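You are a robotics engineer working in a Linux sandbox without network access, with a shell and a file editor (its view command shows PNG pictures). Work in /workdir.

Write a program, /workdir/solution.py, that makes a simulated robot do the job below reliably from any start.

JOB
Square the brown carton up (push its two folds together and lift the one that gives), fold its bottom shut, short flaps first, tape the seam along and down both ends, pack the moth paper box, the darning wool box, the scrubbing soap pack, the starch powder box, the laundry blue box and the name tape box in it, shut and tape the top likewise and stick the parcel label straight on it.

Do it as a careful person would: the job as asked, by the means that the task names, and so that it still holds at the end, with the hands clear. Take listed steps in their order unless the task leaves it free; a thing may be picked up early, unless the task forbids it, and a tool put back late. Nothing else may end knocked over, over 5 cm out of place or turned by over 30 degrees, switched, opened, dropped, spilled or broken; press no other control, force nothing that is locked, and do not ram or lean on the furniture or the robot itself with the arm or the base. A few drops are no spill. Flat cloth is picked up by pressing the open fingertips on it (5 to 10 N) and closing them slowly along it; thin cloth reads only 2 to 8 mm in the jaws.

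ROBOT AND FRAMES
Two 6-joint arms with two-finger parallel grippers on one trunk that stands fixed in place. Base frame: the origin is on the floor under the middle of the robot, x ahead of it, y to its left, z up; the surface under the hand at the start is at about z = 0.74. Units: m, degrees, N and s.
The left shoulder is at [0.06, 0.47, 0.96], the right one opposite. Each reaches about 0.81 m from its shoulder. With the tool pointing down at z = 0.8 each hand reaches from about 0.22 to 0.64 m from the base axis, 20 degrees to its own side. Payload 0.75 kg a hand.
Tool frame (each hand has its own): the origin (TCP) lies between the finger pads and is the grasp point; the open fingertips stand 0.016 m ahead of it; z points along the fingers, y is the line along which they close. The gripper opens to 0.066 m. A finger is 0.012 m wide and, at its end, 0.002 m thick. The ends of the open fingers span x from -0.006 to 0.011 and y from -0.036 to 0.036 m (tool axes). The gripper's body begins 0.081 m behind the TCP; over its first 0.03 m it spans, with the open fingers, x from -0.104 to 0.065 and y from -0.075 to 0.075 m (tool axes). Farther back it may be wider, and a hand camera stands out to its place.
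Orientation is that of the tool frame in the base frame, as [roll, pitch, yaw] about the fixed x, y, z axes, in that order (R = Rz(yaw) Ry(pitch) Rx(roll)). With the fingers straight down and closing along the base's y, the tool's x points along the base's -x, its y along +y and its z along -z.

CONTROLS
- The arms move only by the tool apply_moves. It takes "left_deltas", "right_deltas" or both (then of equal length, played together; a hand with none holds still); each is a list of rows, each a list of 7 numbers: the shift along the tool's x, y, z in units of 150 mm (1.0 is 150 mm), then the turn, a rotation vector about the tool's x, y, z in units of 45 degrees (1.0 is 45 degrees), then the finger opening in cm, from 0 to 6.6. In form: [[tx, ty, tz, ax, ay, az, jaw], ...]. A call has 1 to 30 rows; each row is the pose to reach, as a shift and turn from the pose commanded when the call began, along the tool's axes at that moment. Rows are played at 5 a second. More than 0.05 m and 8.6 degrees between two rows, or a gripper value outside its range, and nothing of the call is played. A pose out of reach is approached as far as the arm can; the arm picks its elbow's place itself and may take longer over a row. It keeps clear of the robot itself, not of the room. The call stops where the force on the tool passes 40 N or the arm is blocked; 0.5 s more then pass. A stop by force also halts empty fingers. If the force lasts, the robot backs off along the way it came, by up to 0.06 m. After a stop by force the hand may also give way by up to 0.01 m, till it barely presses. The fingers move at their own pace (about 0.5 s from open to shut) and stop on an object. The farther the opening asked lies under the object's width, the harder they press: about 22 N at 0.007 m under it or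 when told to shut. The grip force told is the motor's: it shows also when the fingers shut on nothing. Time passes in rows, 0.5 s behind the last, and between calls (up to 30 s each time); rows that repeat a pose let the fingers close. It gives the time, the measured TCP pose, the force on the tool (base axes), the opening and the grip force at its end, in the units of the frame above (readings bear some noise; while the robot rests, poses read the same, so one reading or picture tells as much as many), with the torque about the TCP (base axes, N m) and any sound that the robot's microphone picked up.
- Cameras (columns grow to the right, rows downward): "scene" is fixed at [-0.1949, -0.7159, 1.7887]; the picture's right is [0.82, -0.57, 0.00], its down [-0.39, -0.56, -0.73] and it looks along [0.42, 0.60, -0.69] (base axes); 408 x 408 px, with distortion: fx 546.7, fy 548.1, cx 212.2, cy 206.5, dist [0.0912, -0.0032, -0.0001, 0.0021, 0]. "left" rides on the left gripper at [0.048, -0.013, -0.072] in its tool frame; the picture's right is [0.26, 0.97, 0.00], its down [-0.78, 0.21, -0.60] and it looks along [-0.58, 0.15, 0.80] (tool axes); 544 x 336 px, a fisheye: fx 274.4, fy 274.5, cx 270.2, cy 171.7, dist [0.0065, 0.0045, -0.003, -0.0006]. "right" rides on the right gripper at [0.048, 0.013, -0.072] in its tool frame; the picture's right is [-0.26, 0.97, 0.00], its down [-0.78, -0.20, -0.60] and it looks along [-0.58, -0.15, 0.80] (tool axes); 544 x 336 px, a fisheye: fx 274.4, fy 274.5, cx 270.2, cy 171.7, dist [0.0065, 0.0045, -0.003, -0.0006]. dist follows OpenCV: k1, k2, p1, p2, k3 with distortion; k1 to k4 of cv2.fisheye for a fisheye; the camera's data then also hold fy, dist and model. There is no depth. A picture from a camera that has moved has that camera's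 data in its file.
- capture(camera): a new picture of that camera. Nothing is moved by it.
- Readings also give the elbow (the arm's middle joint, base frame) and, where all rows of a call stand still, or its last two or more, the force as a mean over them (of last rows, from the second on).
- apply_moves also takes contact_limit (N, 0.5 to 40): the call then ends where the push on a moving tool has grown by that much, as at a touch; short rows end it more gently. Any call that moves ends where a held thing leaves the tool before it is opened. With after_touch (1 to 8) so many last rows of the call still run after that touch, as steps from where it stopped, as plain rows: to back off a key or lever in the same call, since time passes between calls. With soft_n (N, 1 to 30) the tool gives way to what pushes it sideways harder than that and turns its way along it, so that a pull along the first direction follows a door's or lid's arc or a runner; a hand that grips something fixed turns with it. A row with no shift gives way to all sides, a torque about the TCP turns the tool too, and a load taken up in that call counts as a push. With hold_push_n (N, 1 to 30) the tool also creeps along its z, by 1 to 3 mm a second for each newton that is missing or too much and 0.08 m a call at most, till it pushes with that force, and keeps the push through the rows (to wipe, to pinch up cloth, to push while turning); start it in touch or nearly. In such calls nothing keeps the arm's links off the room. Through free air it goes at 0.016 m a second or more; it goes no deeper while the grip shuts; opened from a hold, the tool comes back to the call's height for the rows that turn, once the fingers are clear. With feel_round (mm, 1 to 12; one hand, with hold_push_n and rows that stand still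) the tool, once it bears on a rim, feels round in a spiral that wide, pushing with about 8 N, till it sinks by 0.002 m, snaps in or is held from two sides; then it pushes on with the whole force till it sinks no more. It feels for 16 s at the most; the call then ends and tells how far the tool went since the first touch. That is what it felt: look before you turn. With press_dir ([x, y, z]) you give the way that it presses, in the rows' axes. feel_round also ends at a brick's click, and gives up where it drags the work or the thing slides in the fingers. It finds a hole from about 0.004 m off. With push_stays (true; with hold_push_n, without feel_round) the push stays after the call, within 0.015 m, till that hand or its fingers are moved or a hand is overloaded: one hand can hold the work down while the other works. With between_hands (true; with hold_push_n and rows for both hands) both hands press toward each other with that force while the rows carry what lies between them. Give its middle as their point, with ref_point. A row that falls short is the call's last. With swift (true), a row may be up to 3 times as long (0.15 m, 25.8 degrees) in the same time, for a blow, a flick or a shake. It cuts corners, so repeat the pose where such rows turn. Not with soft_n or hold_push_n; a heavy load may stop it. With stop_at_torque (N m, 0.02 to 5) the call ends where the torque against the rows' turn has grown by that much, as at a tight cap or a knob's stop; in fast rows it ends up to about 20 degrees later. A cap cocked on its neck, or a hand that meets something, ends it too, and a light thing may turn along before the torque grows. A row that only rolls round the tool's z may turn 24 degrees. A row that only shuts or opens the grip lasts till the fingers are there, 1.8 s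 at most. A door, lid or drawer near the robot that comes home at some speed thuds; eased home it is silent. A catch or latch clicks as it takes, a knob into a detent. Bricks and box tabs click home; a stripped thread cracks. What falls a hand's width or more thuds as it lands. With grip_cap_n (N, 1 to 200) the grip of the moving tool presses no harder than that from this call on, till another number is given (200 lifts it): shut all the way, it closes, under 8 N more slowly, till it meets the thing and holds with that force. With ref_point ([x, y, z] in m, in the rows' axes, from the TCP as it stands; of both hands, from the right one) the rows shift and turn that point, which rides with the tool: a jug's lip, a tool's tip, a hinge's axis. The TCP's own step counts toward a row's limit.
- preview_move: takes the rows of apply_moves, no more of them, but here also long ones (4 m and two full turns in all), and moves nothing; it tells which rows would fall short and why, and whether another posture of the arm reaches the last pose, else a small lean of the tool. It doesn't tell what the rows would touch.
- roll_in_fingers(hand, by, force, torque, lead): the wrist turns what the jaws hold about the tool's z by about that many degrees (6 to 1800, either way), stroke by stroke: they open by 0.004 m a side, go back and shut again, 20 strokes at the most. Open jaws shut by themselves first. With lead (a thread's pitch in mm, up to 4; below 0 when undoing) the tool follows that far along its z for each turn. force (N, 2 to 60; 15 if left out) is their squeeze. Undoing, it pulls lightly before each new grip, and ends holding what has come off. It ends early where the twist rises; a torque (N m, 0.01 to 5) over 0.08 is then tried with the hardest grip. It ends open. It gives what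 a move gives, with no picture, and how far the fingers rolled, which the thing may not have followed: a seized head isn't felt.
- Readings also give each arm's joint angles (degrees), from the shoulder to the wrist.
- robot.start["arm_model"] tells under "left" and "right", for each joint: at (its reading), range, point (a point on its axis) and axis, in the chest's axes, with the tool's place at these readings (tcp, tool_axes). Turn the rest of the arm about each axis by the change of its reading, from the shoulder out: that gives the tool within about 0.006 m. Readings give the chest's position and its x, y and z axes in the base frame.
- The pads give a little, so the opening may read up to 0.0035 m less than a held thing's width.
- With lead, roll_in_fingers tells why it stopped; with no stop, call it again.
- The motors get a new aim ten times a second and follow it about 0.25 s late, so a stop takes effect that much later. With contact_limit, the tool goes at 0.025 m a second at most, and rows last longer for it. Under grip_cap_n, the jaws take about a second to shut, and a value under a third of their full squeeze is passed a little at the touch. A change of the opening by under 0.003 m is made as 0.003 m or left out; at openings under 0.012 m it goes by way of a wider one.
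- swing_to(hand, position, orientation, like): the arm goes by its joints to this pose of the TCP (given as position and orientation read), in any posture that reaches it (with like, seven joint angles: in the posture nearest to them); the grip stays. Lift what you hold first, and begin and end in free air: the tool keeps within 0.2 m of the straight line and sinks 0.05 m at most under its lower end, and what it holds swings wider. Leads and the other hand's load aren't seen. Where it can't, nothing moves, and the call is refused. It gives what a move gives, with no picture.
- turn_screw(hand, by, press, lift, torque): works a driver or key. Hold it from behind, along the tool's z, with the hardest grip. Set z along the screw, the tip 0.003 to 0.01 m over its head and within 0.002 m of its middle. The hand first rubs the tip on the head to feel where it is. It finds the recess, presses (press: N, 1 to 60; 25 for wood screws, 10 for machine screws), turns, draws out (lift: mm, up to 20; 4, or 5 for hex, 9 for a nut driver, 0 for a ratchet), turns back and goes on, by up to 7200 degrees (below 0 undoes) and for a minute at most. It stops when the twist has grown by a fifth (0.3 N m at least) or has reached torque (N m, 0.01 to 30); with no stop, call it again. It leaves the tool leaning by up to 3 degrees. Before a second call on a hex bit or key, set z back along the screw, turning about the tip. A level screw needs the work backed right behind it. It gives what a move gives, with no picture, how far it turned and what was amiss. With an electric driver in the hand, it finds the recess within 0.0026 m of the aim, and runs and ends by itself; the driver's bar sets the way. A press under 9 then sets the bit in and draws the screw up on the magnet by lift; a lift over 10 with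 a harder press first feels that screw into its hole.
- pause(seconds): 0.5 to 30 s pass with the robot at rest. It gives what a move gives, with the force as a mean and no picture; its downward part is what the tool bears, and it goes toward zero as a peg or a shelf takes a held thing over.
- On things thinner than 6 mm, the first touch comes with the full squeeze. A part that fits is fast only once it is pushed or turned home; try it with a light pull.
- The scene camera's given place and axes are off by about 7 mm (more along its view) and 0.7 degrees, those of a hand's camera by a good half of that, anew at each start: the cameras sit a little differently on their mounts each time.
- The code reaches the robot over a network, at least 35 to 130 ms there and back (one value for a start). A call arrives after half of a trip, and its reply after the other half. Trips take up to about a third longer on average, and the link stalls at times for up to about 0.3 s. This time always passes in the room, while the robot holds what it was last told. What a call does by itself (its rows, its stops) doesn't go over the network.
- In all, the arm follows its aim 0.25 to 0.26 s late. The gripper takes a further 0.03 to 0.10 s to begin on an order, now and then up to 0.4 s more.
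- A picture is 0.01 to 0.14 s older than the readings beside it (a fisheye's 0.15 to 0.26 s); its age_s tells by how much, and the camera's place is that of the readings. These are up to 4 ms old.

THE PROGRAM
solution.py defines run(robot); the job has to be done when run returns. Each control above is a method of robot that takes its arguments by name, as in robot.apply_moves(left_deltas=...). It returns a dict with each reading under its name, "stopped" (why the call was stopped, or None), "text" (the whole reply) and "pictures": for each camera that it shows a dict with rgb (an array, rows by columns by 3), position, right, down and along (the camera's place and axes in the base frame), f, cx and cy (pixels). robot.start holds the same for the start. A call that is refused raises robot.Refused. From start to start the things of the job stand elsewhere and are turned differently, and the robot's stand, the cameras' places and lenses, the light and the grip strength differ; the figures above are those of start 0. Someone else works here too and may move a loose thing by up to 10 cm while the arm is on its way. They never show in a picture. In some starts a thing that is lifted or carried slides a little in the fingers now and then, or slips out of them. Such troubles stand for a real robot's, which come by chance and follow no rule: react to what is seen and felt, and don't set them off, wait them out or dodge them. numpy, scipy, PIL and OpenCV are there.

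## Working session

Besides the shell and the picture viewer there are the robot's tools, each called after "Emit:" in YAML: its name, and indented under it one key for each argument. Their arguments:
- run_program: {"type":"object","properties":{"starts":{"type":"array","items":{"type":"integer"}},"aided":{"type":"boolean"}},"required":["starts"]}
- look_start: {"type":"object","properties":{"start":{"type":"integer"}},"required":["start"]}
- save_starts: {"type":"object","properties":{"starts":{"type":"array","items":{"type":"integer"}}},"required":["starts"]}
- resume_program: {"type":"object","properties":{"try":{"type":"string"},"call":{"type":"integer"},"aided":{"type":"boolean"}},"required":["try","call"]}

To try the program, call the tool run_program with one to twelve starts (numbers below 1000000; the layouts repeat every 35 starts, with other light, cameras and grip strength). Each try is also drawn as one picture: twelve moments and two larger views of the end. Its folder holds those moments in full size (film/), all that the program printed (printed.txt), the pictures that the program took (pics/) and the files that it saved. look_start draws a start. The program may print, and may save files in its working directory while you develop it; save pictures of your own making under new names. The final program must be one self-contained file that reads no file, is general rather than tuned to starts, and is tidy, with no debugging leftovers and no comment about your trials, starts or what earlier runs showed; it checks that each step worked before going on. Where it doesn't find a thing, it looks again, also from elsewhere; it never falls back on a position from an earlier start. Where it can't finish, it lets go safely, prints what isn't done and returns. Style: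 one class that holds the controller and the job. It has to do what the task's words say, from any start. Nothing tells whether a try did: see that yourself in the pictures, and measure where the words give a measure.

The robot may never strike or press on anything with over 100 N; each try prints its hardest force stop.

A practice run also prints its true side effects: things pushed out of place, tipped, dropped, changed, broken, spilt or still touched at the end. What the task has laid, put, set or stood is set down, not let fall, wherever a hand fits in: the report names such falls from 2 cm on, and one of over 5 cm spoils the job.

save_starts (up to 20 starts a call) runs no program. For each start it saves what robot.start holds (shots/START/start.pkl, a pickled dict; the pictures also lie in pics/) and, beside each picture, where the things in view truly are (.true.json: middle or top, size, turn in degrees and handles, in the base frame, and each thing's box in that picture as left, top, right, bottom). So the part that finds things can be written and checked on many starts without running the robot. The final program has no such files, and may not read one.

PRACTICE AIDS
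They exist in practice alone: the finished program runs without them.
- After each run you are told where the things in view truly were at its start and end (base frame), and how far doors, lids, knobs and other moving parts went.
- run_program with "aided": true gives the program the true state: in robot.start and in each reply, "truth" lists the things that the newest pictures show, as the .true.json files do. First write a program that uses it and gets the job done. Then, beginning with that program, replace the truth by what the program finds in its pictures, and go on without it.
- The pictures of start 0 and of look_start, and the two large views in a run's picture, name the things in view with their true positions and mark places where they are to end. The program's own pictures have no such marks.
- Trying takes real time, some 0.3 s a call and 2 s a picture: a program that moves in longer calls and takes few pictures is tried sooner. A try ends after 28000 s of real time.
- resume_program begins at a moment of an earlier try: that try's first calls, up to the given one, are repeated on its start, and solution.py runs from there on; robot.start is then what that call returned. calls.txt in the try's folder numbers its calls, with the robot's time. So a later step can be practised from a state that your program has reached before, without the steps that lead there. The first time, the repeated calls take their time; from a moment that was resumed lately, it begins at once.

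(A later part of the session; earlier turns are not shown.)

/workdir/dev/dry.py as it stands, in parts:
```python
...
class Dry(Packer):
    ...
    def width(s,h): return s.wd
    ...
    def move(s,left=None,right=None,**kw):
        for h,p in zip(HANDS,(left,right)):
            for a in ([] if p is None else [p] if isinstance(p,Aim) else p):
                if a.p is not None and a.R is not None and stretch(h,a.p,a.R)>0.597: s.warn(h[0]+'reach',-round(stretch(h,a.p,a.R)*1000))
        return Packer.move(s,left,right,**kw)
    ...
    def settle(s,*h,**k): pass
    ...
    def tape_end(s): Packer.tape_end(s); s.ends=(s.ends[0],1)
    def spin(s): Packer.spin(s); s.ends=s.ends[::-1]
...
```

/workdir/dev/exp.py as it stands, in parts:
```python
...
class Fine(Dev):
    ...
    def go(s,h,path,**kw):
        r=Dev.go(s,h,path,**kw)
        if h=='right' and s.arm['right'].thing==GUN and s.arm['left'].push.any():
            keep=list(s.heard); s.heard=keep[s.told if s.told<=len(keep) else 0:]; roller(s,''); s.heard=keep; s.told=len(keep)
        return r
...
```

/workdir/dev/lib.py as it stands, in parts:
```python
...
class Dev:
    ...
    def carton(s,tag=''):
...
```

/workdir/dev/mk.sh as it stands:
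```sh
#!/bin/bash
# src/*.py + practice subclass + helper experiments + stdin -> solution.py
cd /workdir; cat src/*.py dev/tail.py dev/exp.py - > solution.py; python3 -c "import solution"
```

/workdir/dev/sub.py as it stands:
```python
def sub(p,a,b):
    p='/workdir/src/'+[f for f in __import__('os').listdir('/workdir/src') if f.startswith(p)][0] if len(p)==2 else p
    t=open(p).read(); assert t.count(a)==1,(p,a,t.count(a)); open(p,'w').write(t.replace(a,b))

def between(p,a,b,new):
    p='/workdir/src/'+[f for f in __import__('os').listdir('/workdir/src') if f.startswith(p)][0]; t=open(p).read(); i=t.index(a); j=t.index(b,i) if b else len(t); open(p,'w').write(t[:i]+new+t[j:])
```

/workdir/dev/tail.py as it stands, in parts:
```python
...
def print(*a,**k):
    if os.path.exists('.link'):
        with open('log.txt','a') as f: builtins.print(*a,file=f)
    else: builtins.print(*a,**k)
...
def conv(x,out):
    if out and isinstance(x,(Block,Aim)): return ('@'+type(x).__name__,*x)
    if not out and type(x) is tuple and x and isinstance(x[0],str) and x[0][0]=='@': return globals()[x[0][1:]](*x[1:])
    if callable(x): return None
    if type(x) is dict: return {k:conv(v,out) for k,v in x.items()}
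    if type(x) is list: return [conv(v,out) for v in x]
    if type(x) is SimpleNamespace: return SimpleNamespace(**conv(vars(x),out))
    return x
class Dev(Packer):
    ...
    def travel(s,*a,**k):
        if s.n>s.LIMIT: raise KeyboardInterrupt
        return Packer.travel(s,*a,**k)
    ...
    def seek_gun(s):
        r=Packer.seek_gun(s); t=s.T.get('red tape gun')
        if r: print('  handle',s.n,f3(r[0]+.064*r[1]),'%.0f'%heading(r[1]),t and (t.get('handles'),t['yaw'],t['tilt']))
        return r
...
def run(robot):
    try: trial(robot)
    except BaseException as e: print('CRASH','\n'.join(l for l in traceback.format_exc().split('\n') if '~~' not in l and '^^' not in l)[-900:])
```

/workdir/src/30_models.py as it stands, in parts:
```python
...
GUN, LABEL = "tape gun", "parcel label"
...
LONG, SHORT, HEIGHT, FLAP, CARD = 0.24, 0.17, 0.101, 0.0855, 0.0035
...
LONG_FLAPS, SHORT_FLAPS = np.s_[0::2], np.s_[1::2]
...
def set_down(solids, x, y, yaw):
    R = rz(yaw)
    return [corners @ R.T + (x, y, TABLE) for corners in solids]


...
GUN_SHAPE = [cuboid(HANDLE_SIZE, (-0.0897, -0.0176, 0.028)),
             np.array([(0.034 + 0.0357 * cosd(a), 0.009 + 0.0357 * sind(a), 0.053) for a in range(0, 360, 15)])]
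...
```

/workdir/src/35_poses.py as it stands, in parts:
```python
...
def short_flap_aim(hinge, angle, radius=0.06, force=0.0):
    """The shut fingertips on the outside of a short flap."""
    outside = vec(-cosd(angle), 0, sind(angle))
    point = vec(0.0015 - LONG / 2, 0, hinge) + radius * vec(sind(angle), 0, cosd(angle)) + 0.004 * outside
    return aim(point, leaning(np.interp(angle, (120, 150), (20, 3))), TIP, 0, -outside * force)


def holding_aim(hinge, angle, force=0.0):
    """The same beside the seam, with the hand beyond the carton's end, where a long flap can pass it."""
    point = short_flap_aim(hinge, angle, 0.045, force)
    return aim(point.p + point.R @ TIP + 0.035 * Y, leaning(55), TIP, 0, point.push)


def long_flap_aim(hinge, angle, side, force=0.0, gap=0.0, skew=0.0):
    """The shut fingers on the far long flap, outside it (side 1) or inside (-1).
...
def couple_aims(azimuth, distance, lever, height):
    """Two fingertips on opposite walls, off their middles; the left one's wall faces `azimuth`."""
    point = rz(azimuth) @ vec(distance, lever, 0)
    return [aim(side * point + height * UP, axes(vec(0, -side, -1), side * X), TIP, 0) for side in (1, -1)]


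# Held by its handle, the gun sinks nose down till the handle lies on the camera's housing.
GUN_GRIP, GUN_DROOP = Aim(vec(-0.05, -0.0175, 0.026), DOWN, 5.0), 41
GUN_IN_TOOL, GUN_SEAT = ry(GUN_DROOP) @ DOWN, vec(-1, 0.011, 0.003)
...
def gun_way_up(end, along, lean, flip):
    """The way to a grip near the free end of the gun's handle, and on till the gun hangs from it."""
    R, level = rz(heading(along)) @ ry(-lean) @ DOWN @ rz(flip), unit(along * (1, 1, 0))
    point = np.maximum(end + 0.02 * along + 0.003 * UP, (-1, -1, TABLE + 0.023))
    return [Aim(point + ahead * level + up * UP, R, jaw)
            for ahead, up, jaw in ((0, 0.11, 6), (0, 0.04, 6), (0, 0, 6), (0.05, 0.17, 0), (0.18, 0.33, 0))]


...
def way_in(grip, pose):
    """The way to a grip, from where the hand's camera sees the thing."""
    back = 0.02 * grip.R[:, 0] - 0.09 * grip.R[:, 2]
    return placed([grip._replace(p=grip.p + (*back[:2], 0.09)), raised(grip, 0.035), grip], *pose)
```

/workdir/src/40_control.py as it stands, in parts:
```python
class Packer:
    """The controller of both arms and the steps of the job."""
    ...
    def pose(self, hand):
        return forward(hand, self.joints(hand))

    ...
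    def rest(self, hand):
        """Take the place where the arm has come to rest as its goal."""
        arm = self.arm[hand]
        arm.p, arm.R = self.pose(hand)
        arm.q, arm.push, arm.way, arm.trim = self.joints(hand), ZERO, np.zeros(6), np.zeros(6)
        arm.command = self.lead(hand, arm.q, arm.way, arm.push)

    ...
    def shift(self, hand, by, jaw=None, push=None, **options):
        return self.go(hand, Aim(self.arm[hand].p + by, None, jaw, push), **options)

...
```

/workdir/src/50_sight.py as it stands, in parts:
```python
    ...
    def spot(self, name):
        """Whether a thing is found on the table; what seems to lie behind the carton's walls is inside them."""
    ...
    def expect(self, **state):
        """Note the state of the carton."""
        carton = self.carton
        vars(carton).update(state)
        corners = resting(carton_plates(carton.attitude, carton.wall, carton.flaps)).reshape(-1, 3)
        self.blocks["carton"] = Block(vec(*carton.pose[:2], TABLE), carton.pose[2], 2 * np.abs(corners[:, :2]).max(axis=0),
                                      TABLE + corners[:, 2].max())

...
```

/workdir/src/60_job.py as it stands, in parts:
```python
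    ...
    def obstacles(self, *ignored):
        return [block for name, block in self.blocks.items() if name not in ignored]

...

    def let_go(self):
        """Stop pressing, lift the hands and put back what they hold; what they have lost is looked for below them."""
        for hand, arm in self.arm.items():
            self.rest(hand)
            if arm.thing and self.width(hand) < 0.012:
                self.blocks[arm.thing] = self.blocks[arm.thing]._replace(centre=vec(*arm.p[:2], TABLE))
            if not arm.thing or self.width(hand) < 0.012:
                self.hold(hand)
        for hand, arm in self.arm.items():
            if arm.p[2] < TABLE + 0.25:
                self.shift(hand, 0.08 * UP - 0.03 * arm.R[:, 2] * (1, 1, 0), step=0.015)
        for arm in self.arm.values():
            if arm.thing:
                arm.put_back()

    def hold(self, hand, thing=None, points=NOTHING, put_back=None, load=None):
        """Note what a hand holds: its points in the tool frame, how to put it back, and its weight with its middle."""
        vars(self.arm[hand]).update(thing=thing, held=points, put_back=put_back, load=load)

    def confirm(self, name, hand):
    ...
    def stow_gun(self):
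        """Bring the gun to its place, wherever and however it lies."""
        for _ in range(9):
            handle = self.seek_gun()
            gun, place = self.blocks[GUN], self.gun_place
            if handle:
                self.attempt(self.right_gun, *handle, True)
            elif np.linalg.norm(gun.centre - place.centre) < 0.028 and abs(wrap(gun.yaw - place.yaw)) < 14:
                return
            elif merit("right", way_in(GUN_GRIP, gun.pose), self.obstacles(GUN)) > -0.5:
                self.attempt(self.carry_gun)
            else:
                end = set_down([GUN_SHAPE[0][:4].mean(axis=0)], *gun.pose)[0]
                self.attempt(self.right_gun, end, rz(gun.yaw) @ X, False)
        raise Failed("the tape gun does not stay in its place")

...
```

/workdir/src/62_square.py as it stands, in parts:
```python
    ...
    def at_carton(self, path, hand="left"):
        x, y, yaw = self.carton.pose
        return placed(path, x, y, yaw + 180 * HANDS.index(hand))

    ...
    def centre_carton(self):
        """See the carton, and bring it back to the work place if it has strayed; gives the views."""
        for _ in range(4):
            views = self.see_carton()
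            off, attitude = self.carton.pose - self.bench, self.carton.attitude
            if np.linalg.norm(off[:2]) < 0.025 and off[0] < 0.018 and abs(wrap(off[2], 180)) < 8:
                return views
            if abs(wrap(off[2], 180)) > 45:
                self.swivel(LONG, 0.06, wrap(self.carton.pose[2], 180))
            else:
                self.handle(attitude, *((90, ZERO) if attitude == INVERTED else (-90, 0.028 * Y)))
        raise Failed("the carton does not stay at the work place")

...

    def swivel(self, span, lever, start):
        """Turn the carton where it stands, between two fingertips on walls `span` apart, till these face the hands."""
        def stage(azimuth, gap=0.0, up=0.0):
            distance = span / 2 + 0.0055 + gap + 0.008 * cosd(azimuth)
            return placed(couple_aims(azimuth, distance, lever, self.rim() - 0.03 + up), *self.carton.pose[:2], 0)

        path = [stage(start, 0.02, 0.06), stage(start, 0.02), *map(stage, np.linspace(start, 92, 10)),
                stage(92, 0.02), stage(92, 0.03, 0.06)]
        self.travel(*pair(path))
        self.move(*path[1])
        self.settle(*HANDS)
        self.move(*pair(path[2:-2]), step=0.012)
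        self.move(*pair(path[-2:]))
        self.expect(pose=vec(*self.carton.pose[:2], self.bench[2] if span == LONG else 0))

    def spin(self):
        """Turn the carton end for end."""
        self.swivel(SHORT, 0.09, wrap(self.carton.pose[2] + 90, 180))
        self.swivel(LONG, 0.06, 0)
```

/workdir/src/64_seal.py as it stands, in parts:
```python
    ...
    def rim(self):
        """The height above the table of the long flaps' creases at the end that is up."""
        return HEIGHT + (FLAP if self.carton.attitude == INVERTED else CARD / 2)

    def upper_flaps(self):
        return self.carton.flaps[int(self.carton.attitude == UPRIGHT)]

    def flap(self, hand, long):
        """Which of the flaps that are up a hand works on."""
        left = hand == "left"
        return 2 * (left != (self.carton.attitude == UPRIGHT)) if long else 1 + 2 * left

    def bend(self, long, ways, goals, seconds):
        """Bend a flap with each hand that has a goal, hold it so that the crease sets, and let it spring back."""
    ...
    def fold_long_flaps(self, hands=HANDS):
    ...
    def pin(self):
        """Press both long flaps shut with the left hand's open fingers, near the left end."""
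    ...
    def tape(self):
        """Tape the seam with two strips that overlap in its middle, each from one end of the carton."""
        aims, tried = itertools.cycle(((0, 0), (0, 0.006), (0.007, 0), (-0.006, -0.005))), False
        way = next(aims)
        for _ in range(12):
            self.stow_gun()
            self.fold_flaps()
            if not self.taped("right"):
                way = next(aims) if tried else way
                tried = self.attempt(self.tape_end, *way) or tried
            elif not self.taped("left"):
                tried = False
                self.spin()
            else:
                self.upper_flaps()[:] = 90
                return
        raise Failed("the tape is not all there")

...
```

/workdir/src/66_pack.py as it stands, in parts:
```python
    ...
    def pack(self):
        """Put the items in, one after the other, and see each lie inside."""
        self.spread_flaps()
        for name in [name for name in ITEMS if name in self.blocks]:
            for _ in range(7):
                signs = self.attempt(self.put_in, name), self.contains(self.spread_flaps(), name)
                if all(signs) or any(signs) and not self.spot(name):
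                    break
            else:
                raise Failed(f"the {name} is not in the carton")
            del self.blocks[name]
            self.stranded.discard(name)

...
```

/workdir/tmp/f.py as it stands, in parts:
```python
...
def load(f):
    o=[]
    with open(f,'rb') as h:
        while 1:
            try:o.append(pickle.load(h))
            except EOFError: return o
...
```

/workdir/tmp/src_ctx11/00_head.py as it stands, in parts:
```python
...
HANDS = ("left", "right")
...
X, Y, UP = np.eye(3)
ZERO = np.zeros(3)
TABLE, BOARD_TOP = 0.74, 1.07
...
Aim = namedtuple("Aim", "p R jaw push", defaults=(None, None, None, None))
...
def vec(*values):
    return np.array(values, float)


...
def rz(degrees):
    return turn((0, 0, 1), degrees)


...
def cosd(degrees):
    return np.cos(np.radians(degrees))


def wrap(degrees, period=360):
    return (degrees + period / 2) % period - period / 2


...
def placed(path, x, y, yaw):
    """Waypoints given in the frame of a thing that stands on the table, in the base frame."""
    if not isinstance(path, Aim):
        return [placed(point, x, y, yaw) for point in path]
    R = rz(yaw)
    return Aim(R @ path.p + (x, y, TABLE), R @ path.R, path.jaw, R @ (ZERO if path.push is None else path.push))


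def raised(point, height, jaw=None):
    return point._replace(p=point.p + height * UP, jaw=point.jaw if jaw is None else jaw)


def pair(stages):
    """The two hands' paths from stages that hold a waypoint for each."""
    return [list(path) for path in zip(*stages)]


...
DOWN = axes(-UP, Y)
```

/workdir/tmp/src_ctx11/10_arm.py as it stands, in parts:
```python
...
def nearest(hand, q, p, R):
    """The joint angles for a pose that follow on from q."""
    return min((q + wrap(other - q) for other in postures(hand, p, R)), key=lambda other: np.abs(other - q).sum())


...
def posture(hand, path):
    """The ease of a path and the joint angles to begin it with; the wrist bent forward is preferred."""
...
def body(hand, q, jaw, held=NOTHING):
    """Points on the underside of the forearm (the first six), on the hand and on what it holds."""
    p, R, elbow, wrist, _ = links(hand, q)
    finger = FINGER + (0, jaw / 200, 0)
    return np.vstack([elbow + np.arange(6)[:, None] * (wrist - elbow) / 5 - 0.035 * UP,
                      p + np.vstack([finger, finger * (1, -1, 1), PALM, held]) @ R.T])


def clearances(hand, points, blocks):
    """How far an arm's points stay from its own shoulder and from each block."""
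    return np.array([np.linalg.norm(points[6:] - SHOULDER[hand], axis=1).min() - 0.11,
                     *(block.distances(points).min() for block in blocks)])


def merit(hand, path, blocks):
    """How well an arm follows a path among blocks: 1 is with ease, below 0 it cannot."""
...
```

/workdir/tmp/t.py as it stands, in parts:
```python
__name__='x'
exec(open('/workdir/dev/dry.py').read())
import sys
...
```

```bash
cd /workdir; cat dev/off.py | head -30; cat > tmp/d48.py <<'E'
exec(open('/workdir/dev/off.py').read())
exec(open('/workdir/dev/tail.py').read())
import pickle
st=conv(pickle.load(open('/workdir/runs/103_start48/c1030.state','rb')),False)
for k,b in st['blocks'].items(): print(k,np.round(b.centre,3),round(b.yaw),np.round(b.size,3),round(b.top,3))
print(st['gun_home'],st['gun_place'])
B=st['blocks']; gun=B[GUN]._replace(centre=vec(.451,-.395,TABLE),yaw=23)
bl=[b for k,b in B.items() if k!=GUN]
print('grip',merit('right',way_in(GUN_GRIP,gun.pose),bl),merit('right',way_in(GUN_GRIP,gun.pose),[]))
end = set_down([GUN_SHAPE[0][:4].mean(axis=0)], *gun.pose)[0]; along=rz(gun.yaw)@X
for lean in range(-45,46,15):
  for flip in (0,180):
    w=gun_way_up(end,along,lean,flip)[:3]
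    e,q=posture('right',w)
    q=nearest('right',q,w[2].p,w[2].R)
    print(lean,flip,round(merit('right',w,bl),2),round(merit('right',w,[]),2),dict(zip(['sh']+[k[:6] for k in B if k!=GUN],np.round(clearances('right',body('right',q,6),bl),3))) if lean==0 else '')
E
python3 tmp/d48.py; grep -nE "slipped|seat|tape_end|---" runs/103_start48/log.txt | grep -v let_go | sed -n 1,60p | cut -c1-100 | tr '\n' ';'
```

```text
"""offline access to the program's pieces"""
import glob,json,pickle,sys
exec(''.join(open(f).read() for f in sorted(glob.glob('/workdir/src/*.py'))+['/workdir/dev/tail.py','/workdir/dev/exp.py']))
def start(n): return pickle.load(open(f'/workdir/shots/{n}/start.pkl','rb'))
def things(n):
    T={}
    for c in ('scene','left','right'):
        for t in json.load(open(f'/workdir/shots/{n}/pics/000_{c}.true.json'))['things']: T[t['name']]=t
    return T
def tile(ims,cols,path='/workdir/tmp/m.png'):
    h=max(i.shape[0] for i in ims); w=max(i.shape[1] for i in ims); out=np.zeros((h*-(-len(ims)//cols),w*cols,3),np.uint8)
    for k,i in enumerate(ims): out[k//cols*h:k//cols*h+i.shape[0],k%cols*w:k%cols*w+i.shape[1]]=i
    cv2.imwrite(path,out[:,:,::-1])
def loadviews(run,count=None,lo=0,hi=99999):
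    out=[]
    for f in [f for f in sorted(glob.glob(f"/workdir/runs/{run}/v????[lr].pkl")) if lo<=int(f[-9:-5])<=hi][:count]:
        d=pickle.load(open(f,'rb')); rgb=cv2.imread(f[:-4]+'.png')[:,:,::-1].copy(); v=place(view_of(d['hand'],d['q'],d['pic']|{'rgb':rgb}),d['fault']); v.rgb=rgb; v.d=d; v.n=int(f[-9:-5]); v.truth={t['name']:t for t in d['truth']}; out.append(v)
    return out
def draw(v,solids,colour=None,label=''):
    im=v.rgb.copy(); yy,xx=np.indices(im.shape[:2])
    if colour:
        for p in project(v,v.origin+patches(v,colour).border@v.axes.T).round().astype(int): im[min(p[1],335),min(p[0],543)]=(255,0,255)
    if len(solids):
        m=(beyond(v,solids,rays(v,np.stack([xx,yy],-1)))<0).reshape(im.shape[:2]); im[m&~shrunk(m,3)]=(0,255,255)
    cv2.putText(im,f'{v.n} {label}',(5,330),0,0.5,(255,255,0),1); return im

def topview(V,res=0.003,z=TABLE):
    X,Y=np.meshgrid(np.arange(0.98,0.1,-res),np.arange(0.85,-0.85,-res),indexing='ij'); P=np.stack([X,Y,np.full_like(X,z)],-1); st=[]
    for v in V:
        px=project(v,P).astype(np.float32); im=cv2.remap(v.rgb,px[...,0],px[...,1],cv2.INTER_LINEAR).astype(np.float32); im[~shows(v,'table',P)[1]]=np.nan; st.append(im)
table [0.6 0. ] 0 [3 3] 0.74
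stand [-0.2  0. ] 0 [0.74 1.4 ] 0.83
board [ 0.905 -0.025] 0 [0.3  0.45] 1.07
carton [0.375 0.02  0.74 ] -87 [0.248 0.177] 0.898
tape gun [ 0.486 -0.344  0.74 ] -1 [0.307 0.125] 0.798
parcel label [ 0.361 -0.55   0.74 ] 32 [0.114 0.076] 0.815
feeder [ 0.383 -0.537  0.74 ] 32 [0.118 0.12 ] 0.815
Block(centre=array([ 0.47509873, -0.34548645,  0.74      ]), yaw=np.float64(-0.8464733115441732), size=(0.307, 0.125), top=0.798) Block(centre=array([ 0.47509873, -0.34548645,  0.74      ]), yaw=np.float64(-0.8464733115441732), size=(0.307, 0.125), top=0.798)
grip -1.1249999999999871 1.0
-45 0 -3.25 1.0 
-45 180 -2.98 0.51 
-30 0 -2.54 1.0 
-30 180 -2.73 0.5 
-15 0 -2.42 1.0 
-15 180 -2.46 0.83 
0 0 -2.35 1.0 {'sh': np.float64(0.114), 'table': np.float64(0.015), 'stand': np.float64(0.096), 'board': np.float64(0.366), 'carton': np.float64(0.275), 'parcel': np.float64(-0.004), 'feeder': np.float64(-0.019)}
0 180 -2.39 1.0 {'sh': np.float64(0.07), 'table': np.float64(0.015), 'stand': np.float64(0.066), 'board': np.float64(0.405), 'carton': np.float64(0.28), 'parcel': np.float64(-0.004), 'feeder': np.float64(-0.019)}
15 0 -2.27 0.46 
15 180 -2.31 0.46 
30 0 -2.17 1.0 
30 180 -2.21 1.0 
45 0 -2.07 -1.48 
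45 180 -2.1 -1.48 
1:--- survey call 0 t=0;16:--- make_room call 48 t=118;31:--- square call 126 t=279;40:--- turn_to call 175 t=382;47:--- fold_flaps call 198 t=445;57:--- tape call 244 t=583;63:  tape_end 252;66:  seat 266 [-2.755 0.002 0.003];74:  tape_end 296;77:  seat 310 [11.469 0.019 -0.008];91:  tape_end 364;94:  seat 378 [-3.943 0.000 0.003];106:  tape_end 423;109:  seat 437 [9.717 0.017 -0.008];120:--- make_room call 466 t=1078;122:--- turn_to call 466 t=1078;130:--- pack call 505 t=1186;172:--- fold_flaps call 649 t=1491;201:--- tape call 780 t=1860;206:  tape_end 786;210:Mishap: the tape gun slipped out.;218:  tape_end 824;221:  seat 838 [-6.036 0.000 0.003];230:  tape_end 879;234:Mishap: the tape gun slipped out.;257:  tape_end 953;261:Mishap: the tape gun slipped out.;269:  tape_end 992;272:  seat 1007 [-9.030 0.000 0.002];279:  tape_end 1030;283:Mishap: the tape gun slipped out.;
```

```bash
cd /workdir; cat dev/sub.py; cat > tmp/e1.py <<'E'
exec(open('/workdir/dev/sub.py').read())
# A: long flaps
between('64','    def fold_long_flaps(self','    def pin(self)','''    def fold_long_flaps(self, hands=HANDS, along=0.0):
        """A flap that is folded already is pressed shut first; that holds the carton while the other one is folded."""
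        def at(angle, force=0.0, gap=0.0):
            return placed(long_flap_aim(self.rim() - TABLE, angle, 1, force, gap, -52 - self.carton.pose[2]), along, 0, 0)

        def ways(start, goal):
            beside, folding = at(start, gap=0.018), [at(angle, 6 * (angle > start)) for angle in np.linspace(start, goal, 11)]
            return ([raised(beside, 0.06), beside, *(folding + [at(goal, 18)] * 11 if start > 35 else [beside] * 11 + folding)],
                    [*map(at, range(80, 29, -10)), raised(at(30), 0.06)])

        self.bend(True, ways, dict.fromkeys(hands, 90), 12)
        self.upper_flaps()[SHORT_FLAPS] = 88

    def fold_over(self):
        """The right hand holds its short flap and the carton down, and the left one folds a long flap over it."""
        start = self.upper_flaps()[self.flap("right", False)]
        path = [holding_aim(self.rim() - CARD, *stage) for stage in ((start - 25, 0), (start, 0), (80, 8), (96, 16))]
        path = self.at_carton([raised(path[0], 0.06), *path], "right")
        self.travel(right=path)
        self.go("right", path[1])
        self.settle("right")
        self.go("right", path[2:], step=0.008)
        self.fold_long_flaps(["left"], 0.025)
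        self.go("right", [Aim(path[-1].p - 0.09 * path[-1].R[:, 2], push=ZERO), raised(path[0], 0.03)])

''')
E
sed -n 1,5p dev/dryall.sh; cat dev/dry.py | head -80
```

```text
def sub(p,a,b):
    p='/workdir/src/'+[f for f in __import__('os').listdir('/workdir/src') if f.startswith(p)][0] if len(p)==2 else p
    t=open(p).read(); assert t.count(a)==1,(p,a,t.count(a)); open(p,'w').write(t.replace(a,b))

def between(p,a,b,new):
    p='/workdir/src/'+[f for f in __import__('os').listdir('/workdir/src') if f.startswith(p)][0]; t=open(p).read(); i=t.index(a); j=t.index(b,i) if b else len(t); open(p,'w').write(t[:i]+new+t[j:])
#!/bin/bash
cd /workdir; export OMP_NUM_THREADS=1; S=$(cat dev/steps.txt); L=(${@:-$(seq 0 34)}); A=(); B=(); for i in "${!L[@]}"; do (( i%2 )) && A+=(${L[$i]}) || B+=(${L[$i]}); done
(timeout 570 python3 dev/dry.py "$S" ${A[@]} > tmp/d0.txt 2>&1 &  timeout 570 python3 dev/dry.py "$S" ${B[@]} > tmp/d1.txt 2>&1; wait)
sort -n tmp/d0.txt tmp/d1.txt | sed 's/tapR tapR motL darL scrL staL lauL namL tapR tapR/../; s/fold_long_flaps.bend:.-other=-2//g; s/lay_label.take_label:r-feeder=-[0-9]*//; s/lay_label.take_label:r-table=-13//; s/  */ /g' | cut -c1-300
"""kinematic dry run on the true layouts"""
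exec(open('/workdir/dev/off.py').read())
import inspect,time
EDGE=[.23,.26,.26,.25,.23,.27,.24,.23,.26,.26,.27,.2,.27,.23,.22,.26,.27,.32,.27,.2,.23,.23,.27,.28,.3,.26,.28,.25,.25,.31,.27,.25,.28,.29,.25]
MID=[.18,-.05,.07,.09,-.09,.01,.04,-.05,.07,-.07,-.04,.05,.09,-.07,-.07,0,0,-.07,.03,.09,-.07,-.02,.02,0,.15,0,.05,0,-.03,.02,.04,.13,.12,.03,-.1]
class Dry(Packer):
    def __init__(s,n):
        class Rb: start=start(n)
        Packer.__init__(s,Rb); T=things(n); s.w={}; s.rows=0; s.ev=[]; s.wd=0.066
        if 'brown carton' in T: t=T['brown carton']; c=A(t['centre'])+0.085*rz(t['yaw'])[:,0]
        else: t=T['brown carton inside']; c=A(t['top'])+0.085*rz(t['yaw'])[:,0]+0.045*rz(t['yaw'])[:,1]
        s.expect(pose=vec(*c[:2],t['yaw'])); S=rz(t['yaw'])[:,0]
        s.blocks['table']=s.blocks['table']._replace(top=TABLE); s.bench=vec(0.38,0.015,-86)
        for k,(col,size) in ITEMS.items(): s.blocks[k]=Block(vec(*T[k]['centre'][:2],TABLE),T[k]['yaw'],size[:2],TABLE+size[2])
        s.free=(MAP[...,0]>EDGE[n])&(np.abs(MAP[...,1]-MID[n])<.71); l=T[LABEL]; s.accept(LABEL,Block(vec(*l['centre'][:2],TABLE),wrap(l['yaw']+90,180),LABEL_SIZE,TABLE+.075))
        g=T.get('red tape gun') or GUNS.get(n) or dict(centre=[min(.58,c[0]+.1+.2*S[0]),min(-.21,c[1]-.3)],yaw=0); s.blocks[GUN]=Block(vec(*g['centre'][:2],TABLE),g['yaw'],GUN_SIZE[:2],TABLE+.058)
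        bx=max(0.7,*(T[k]['centre'][0]+.06 for k in ITEMS if abs(T[k]['centre'][1]-c[1])<.25),0); s.blocks['board']=Block(vec(bx+.15,c[1]),0,(.3,.42),BOARD_TOP)
        s.free=(MAP[...,0]>EDGE[n])&(np.abs(MAP[...,1]-MID[n])<.70); s.bench[0]=max(.38,EDGE[n]+.07)
        s.mid=MID[n]; s.live=True; s.gun_home=s.gun_place=s.blocks[GUN]
    live=False
    now=property(lambda s: dict(s._now,right_wrist_force=[0,0,9]),lambda s,v: setattr(s,'_now',v))
    def joints(s,h): return s.arm[h].q if s.live else Packer.joints(s,h)
    def width(s,h): return s.wd
    def where(s): return '/'.join([f.function for f in inspect.stack()[2:12] if f.function not in('move','go','shift','play','<module>','run','where','warn','touch','grip','<lambda>','note')][:2][::-1])
    def warn(s,kind,val):
        k=s.where()+':'+kind; s.w[k]=min(s.w.get(k,9e9),val)
    def call(s,name,**kw): return dict(stopped=None,text='')
    def move(s,left=None,right=None,**kw):
        for h,p in zip(HANDS,(left,right)):
            for a in ([] if p is None else [p] if isinstance(p,Aim) else p):
                if a.p is not None and a.R is not None and stretch(h,a.p,a.R)>0.597: s.warn(h[0]+'reach',-round(stretch(h,a.p,a.R)*1000))
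        return Packer.move(s,left,right,**kw)
    def play(s,tracks,**kw):
        f=s.where()
        for rows in zip(*tracks.values()):
            s.rows+=1
            for h,(q,jaw,push) in zip(tracks,rows):
                a=s.arm[h]
                if np.abs(q-a.q).max()>25: s.warn(h[0]+'jump',-round(np.abs(q-a.q).max()))
                if margin(q)<2: s.warn(h[0]+'lim%d'%(1+np.argmin(np.minimum(q-JOINT_MIN,JOINT_MAX-q))),round(margin(q)))
                a.q,a.jaw,a.push=q,jaw,push; a.p,a.R=forward(h,q)
            for h in tracks:
                for k,v in zip(['other','self',*s.blocks],s.room(h,s.arm[h].q)):
                    if k=='other': v+=0.025
                    if v<0 and not(k=='table' and 'gun' in f and 'travel' not in f) and not(k=='carton' and 'travel' not in f) and not(k==s.target and 'travel' not in f) and not(k=='table' and v>-.012) and not (k==s.target and len(s.arm[h].held)): s.warn(h[0]+'-'+k[:6],round(v*1000))
    target=None
    def settle(s,*h,**k): pass
    def touch(s,h,by,limit=5): s.shift(h,by*0.5); return True
    def span(s): return 0.4 if s.arm['right'].p[2]>0.775 else 0.42
    def capture(s,h): return SimpleNamespace(origin=s.arm[h].p+0.3*UP)
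    def see_carton(s,walls=(),attitudes=()):
        for h in HANDS: s.look(h,vec(*s.carton.pose[:2],(TABLE+s.blocks['carton'].top)/2),0.4,(25,40))
    def take(s,name,hand,grip,width,force):
        s.target=name; s.wd=width; Packer.take(s,name,hand,grip,width,force); s.ev.append(name[:3]+hand[0].upper())
    def rake(s,name,*a): s.target=name; s.ev.append('RAKE-%s-%s-l%d-h%d-%d'%(name[:3],a[0][0],a[2],a[3],a[4]*1000)); Packer.rake(s,name,*a)
    def twist_flat(s): s.ev.append('TWIST'); Packer.twist_flat(s)
    def make_room(s):
        Packer.make_room(s); s.ev+=['NOTREADY-'+n[:3] for n in ITEMS if n in s.blocks and not s.ready(n)]
    ends=(0,0)
    def taped(s,h):
        if s.upper_flaps()[LONG_FLAPS].min()<75: s.ends=(0,0); return False
        s.look(h, set_down([vec(0.08, 0, s.rim())], *(s.carton.pose+(0,0,180*(h=='left'))))[0], 0.3, (45, 55), (SIDE[h]*10,)); return s.ends[h=='right']
    def tape_end(s): Packer.tape_end(s); s.ends=(s.ends[0],1)
    def spin(s): Packer.spin(s); s.ends=s.ends[::-1]
    def see_seat(s): p,R=s.pose('right'); s.look("left", p + R @ in_fingers(ZERO, ZERO), 0.33, (45, 60), (12,)); return ZERO
    heard=property(lambda s:['rip'],lambda s,v:None)
    def attempt(s,step,*a): step(*a); return True
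    laid=False
    done=()
    def contains(s,v,name): return name in s.done
    def put_in(s,name): Packer.put_in(s,name); s.done+=(name,)
    def see_label(s,held): s.look("left", vec(*s.label_place()[:2], TABLE + SHUT_HEIGHT + 0.06 * held), 0.28, (20, 35)); s.laid|=held; return ZERO if s.laid else None
    def plan_gun_place(s,*a): r=Packer.plan_gun_place(s,*a); e='HOME' if r.pose==s.gun_home.pose else 'G%.2f,%.2f,%d(e%.2f)'%(*r.pose,r.footprint()[:,1].min()-s.mid+.72); s.ev+=[e]*(r.pose!=s.gun_place.pose); return r
    def plan_label(s): r=Packer.plan_label(s); s.ev.append('L%d/%d/%d'%r); s.target=LABEL; return r
def recognise(views,name,expected=None): return expected
GUNS={int(k):v for k,v in json.load(open('/workdir/dev/guns.json')).items()}|{8:dict(centre=[.44,-.24],yaw=2),5:dict(centre=[.593,-.318],yaw=-2),19:dict(centre=[.438,-.21],yaw=15),34:dict(centre=[.474,-.397],yaw=4),12:dict(centre=[.57,-.205],yaw=-5)}
if __name__=='__main__':
    steps=sys.argv[1].split(',')
    for n in map(int,sys.argv[2:]) if len(sys.argv)>2 else range(35):
        d=Dry(n); t=time.time(); d.travel(ASIDE,ASIDE); d.w={}
```

```bash
cd /workdir; cat > tmp/e1.py <<'E'
exec(open('/workdir/dev/sub.py').read())
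between('64','    def fold_long_flaps(self','    def pin(self)','''    def fold_long_flaps(self, hands=HANDS, along=0.0):
        """A flap that is folded already is pressed shut first; that holds the carton while the other one is folded."""
        def at(angle, force=0.0, gap=0.0):
            point = long_flap_aim(self.rim(), angle, 1, force, gap, -52 - self.carton.pose[2])
            return point._replace(p=point.p + along * X)

        def ways(start, goal):
            beside, folding = at(start, gap=0.018), [at(angle, 6 * (angle > start)) for angle in np.linspace(start, goal, 11)]
            return ([raised(beside, 0.06), beside, *(folding + [at(goal, 16)] * 11 if start > 35 else [beside] * 11 + folding)],
                    [*map(at, range(80, 29, -10)), raised(at(30), 0.06)])

        self.bend(True, ways, dict.fromkeys(hands, 90), 12)
        self.upper_flaps()[SHORT_FLAPS] = 88

    def fold_over(self):
        """The right hand holds its short flap and the carton down, and the left one folds a long flap over it."""
        start = self.upper_flaps()[self.flap("right", False)]
        path = [holding_aim(self.rim() - CARD, *stage) for stage in ((start - 25, 0), (start, 0), (80, 8), (96, 16))]
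        path = self.at_carton([raised(path[0], 0.06), *path], "right")
        self.travel(right=path)
        self.go("right", path[1])
        self.settle("right")
        self.go("right", path[2:], step=0.008)
        self.fold_long_flaps(["left"], 0.025)
        self.go("right", [Aim(path[-1].p - 0.09 * path[-1].R[:, 2], push=ZERO), raised(path[0], 0.03)])

''')
sub('35','point = short_flap_aim(hinge, angle, 0.045, force)','point = short_flap_aim(hinge, angle, 0.03, force)')
between('62','    def swivel(self',None,'''    def spin(self):
        """Turn the carton nearly end for end, or what it lacks of that, between two fingertips on its long walls."""
        start, goal = vec(*self.carton.pose[:2], 60 + wrap(self.carton.pose[2] + 30, 180)), vec(*self.bench[:2], 164)

        def stage(share, gap=0.0, up=0.0):
            x, y, azimuth = start + share * (goal - start)
            distance = SHORT / 2 + 0.0055 + gap + 0.008 * abs(cosd(azimuth))
            return placed(couple_aims(azimuth, distance, 0.07, self.rim() - 0.03 + up), x, y, 0)

        path = [stage(0, 0.02, 0.06), stage(0, 0.02), *map(stage, np.linspace(0, 1, 18)), stage(1, 0.01), stage(1, 0.01, 0.06)]
        self.travel(*pair(path))
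        self.move(*path[1])
        self.settle(*HANDS)
        self.move(*pair(path[2:-2]), step=0.012)
        self.move(*pair(path[-2:]))
        self.expect(pose=goal - (0, 0, 270))
''')
sub('62','self.swivel(LONG, 0.06, wrap(self.carton.pose[2], 180))','self.spin()')
sub('66','if all(signs) or any(signs) and not self.spot(name):','if all(signs) or not self.spot(name) and any(signs):')
between('60','    def let_go(self)','    def hold(self','''    def let_go(self):
        """Stop pressing, lift the hands and put back what they hold; what they have lost is looked for below them."""
        lost = [arm.thing for hand, arm in self.arm.items() if arm.thing and self.width(hand) < 0.012]
        for hand, arm in self.arm.items():
            self.rest(hand)
            if arm.thing in lost:
                self.blocks[arm.thing] = self.blocks[arm.thing]._replace(centre=vec(*arm.p[:2], TABLE))
            if not arm.thing or arm.thing in lost:
                self.hold(hand)
        for hand, arm in self.arm.items():
            if arm.p[2] < TABLE + 0.25:
                self.shift(hand, 0.08 * UP - 0.03 * arm.R[:, 2] * (1, 1, 0), step=0.015)
        for arm in self.arm.values():
            if arm.thing:
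                arm.put_back()
        for name in set(lost) - {GUN}:
            self.spot(name)

''')
sub('60','''        for _ in range(9):
            handle = self.seek_gun()''','''        for least in (-0.5, -0.5, -2) * 3:
            handle = self.seek_gun()''')
sub('60','self.obstacles(GUN)) > -0.5:','self.obstacles(GUN)) > least:')
sub('35','Aim(vec(-0.05, -0.0175, 0.026), DOWN, 5.0)','Aim(vec(-0.05, -0.0175, 0.026), DOWN, 4.6)')
E
python3 tmp/e1.py; python3 - <<'E'
import re
t=open('/workdir/dev/dry.py').read()
t=t.replace("def tape_end(s): Packer.tape_end(s);","def tape_end(s,*a): Packer.tape_end(s,*a);")
open('/workdir/dev/dry.py','w').write(t)
E
cat dev/steps.txt; tail -12 dev/dry.py; time dev/dryall.sh 1 5 17 29
```

```text
make_room,square,turn_to(INVERTED),fold_flaps,tape,make_room,turn_to(UPRIGHT),pack,fold_flaps,tape,stick_label,return_gun
    def plan_gun_place(s,*a): r=Packer.plan_gun_place(s,*a); e='HOME' if r.pose==s.gun_home.pose else 'G%.2f,%.2f,%d(e%.2f)'%(*r.pose,r.footprint()[:,1].min()-s.mid+.72); s.ev+=[e]*(r.pose!=s.gun_place.pose); return r
    def plan_label(s): r=Packer.plan_label(s); s.ev.append('L%d/%d/%d'%r); s.target=LABEL; return r
def recognise(views,name,expected=None): return expected
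GUNS={int(k):v for k,v in json.load(open('/workdir/dev/guns.json')).items()}|{8:dict(centre=[.44,-.24],yaw=2),5:dict(centre=[.593,-.318],yaw=-2),19:dict(centre=[.438,-.21],yaw=15),34:dict(centre=[.474,-.397],yaw=4),12:dict(centre=[.57,-.205],yaw=-5)}
if __name__=='__main__':
    steps=sys.argv[1].split(',')
    for n in map(int,sys.argv[2:]) if len(sys.argv)>2 else range(35):
        d=Dry(n); t=time.time(); d.travel(ASIDE,ASIDE); d.w={}
        try:
            for st in steps: eval("d."+st.replace(";",",")+("" if "(" in st else "()"))
        except Failed as e: d.ev.append('FAILED '+str(e))
        print(n,'%.0fs'%(time.time()-t),*d.ev,*[f'{k}={v}' for k,v in d.w.items()])
1 25s G0.42,-0.60,-15(e0.07) tapR scrL staL NOTREADY-nam NOTREADY-nam G0.51,-0.30,15(e0.37) tapR tapR RAKE-nam-l-l32-h1-90 namL motL darL scrL staL lauL namL tapR tapR L0/20/1 tapR spin/spin:rreach=-598 
5 23s G0.60,-0.39,-75(e0.16) tapR staL G0.60,-0.33,-15(e0.28) .. L0/20/1 spin/spin:rreach=-598 
17 21s G0.45,-0.63,-30(e0.03) tapR scrL G0.51,-0.33,0(e0.40) .. L0/20/1 spin/spin:rreach=-605 
29 22s G0.48,-0.51,-30(e0.06) tapR RAKE-mot-l-l44-h1-90 motL G0.57,-0.27,30(e0.30) .. L0/40/1 tapR spin/spin:rreach=-598 
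real	0m46.308s
user	1m29.702s
sys	0m0.234s
```

```bash
cd /workdir; cat > tmp/e1.py <<'E'
exec(open('/workdir/dev/sub.py').read())
sub('62','''        start, goal = vec(*self.carton.pose[:2], 60 + wrap(self.carton.pose[2] + 30, 180)), vec(*self.bench[:2], 164)
''','''        start = vec(*self.carton.pose[:2], 60 + wrap(self.carton.pose[2] + 30, 180))
        goal = vec(*(self.bench[:2] - (0.005, 0.015)), 164)
''')
sub('62','stage(1, 0.01), stage(1, 0.01, 0.06)]','stage(1, 0.008), stage(1, 0.008, 0.05)]')
E
python3 tmp/e1.py; time dev/dryall.sh 17 29; dev/mk.sh <<'E'
def trial(robot):
    d=Dev(robot); d.LIMIT=1150; d.quiet=True; d.run()
E
```

```text
17 20s G0.45,-0.63,-30(e0.03) tapR scrL G0.51,-0.33,0(e0.40) .. L0/20/1 
29 21s G0.48,-0.51,-30(e0.06) tapR RAKE-mot-l-l44-h1-90 motL G0.57,-0.27,30(e0.30) .. L0/40/1 tapR 
real	0m21.056s
user	0m40.825s
sys	0m0.148s
```

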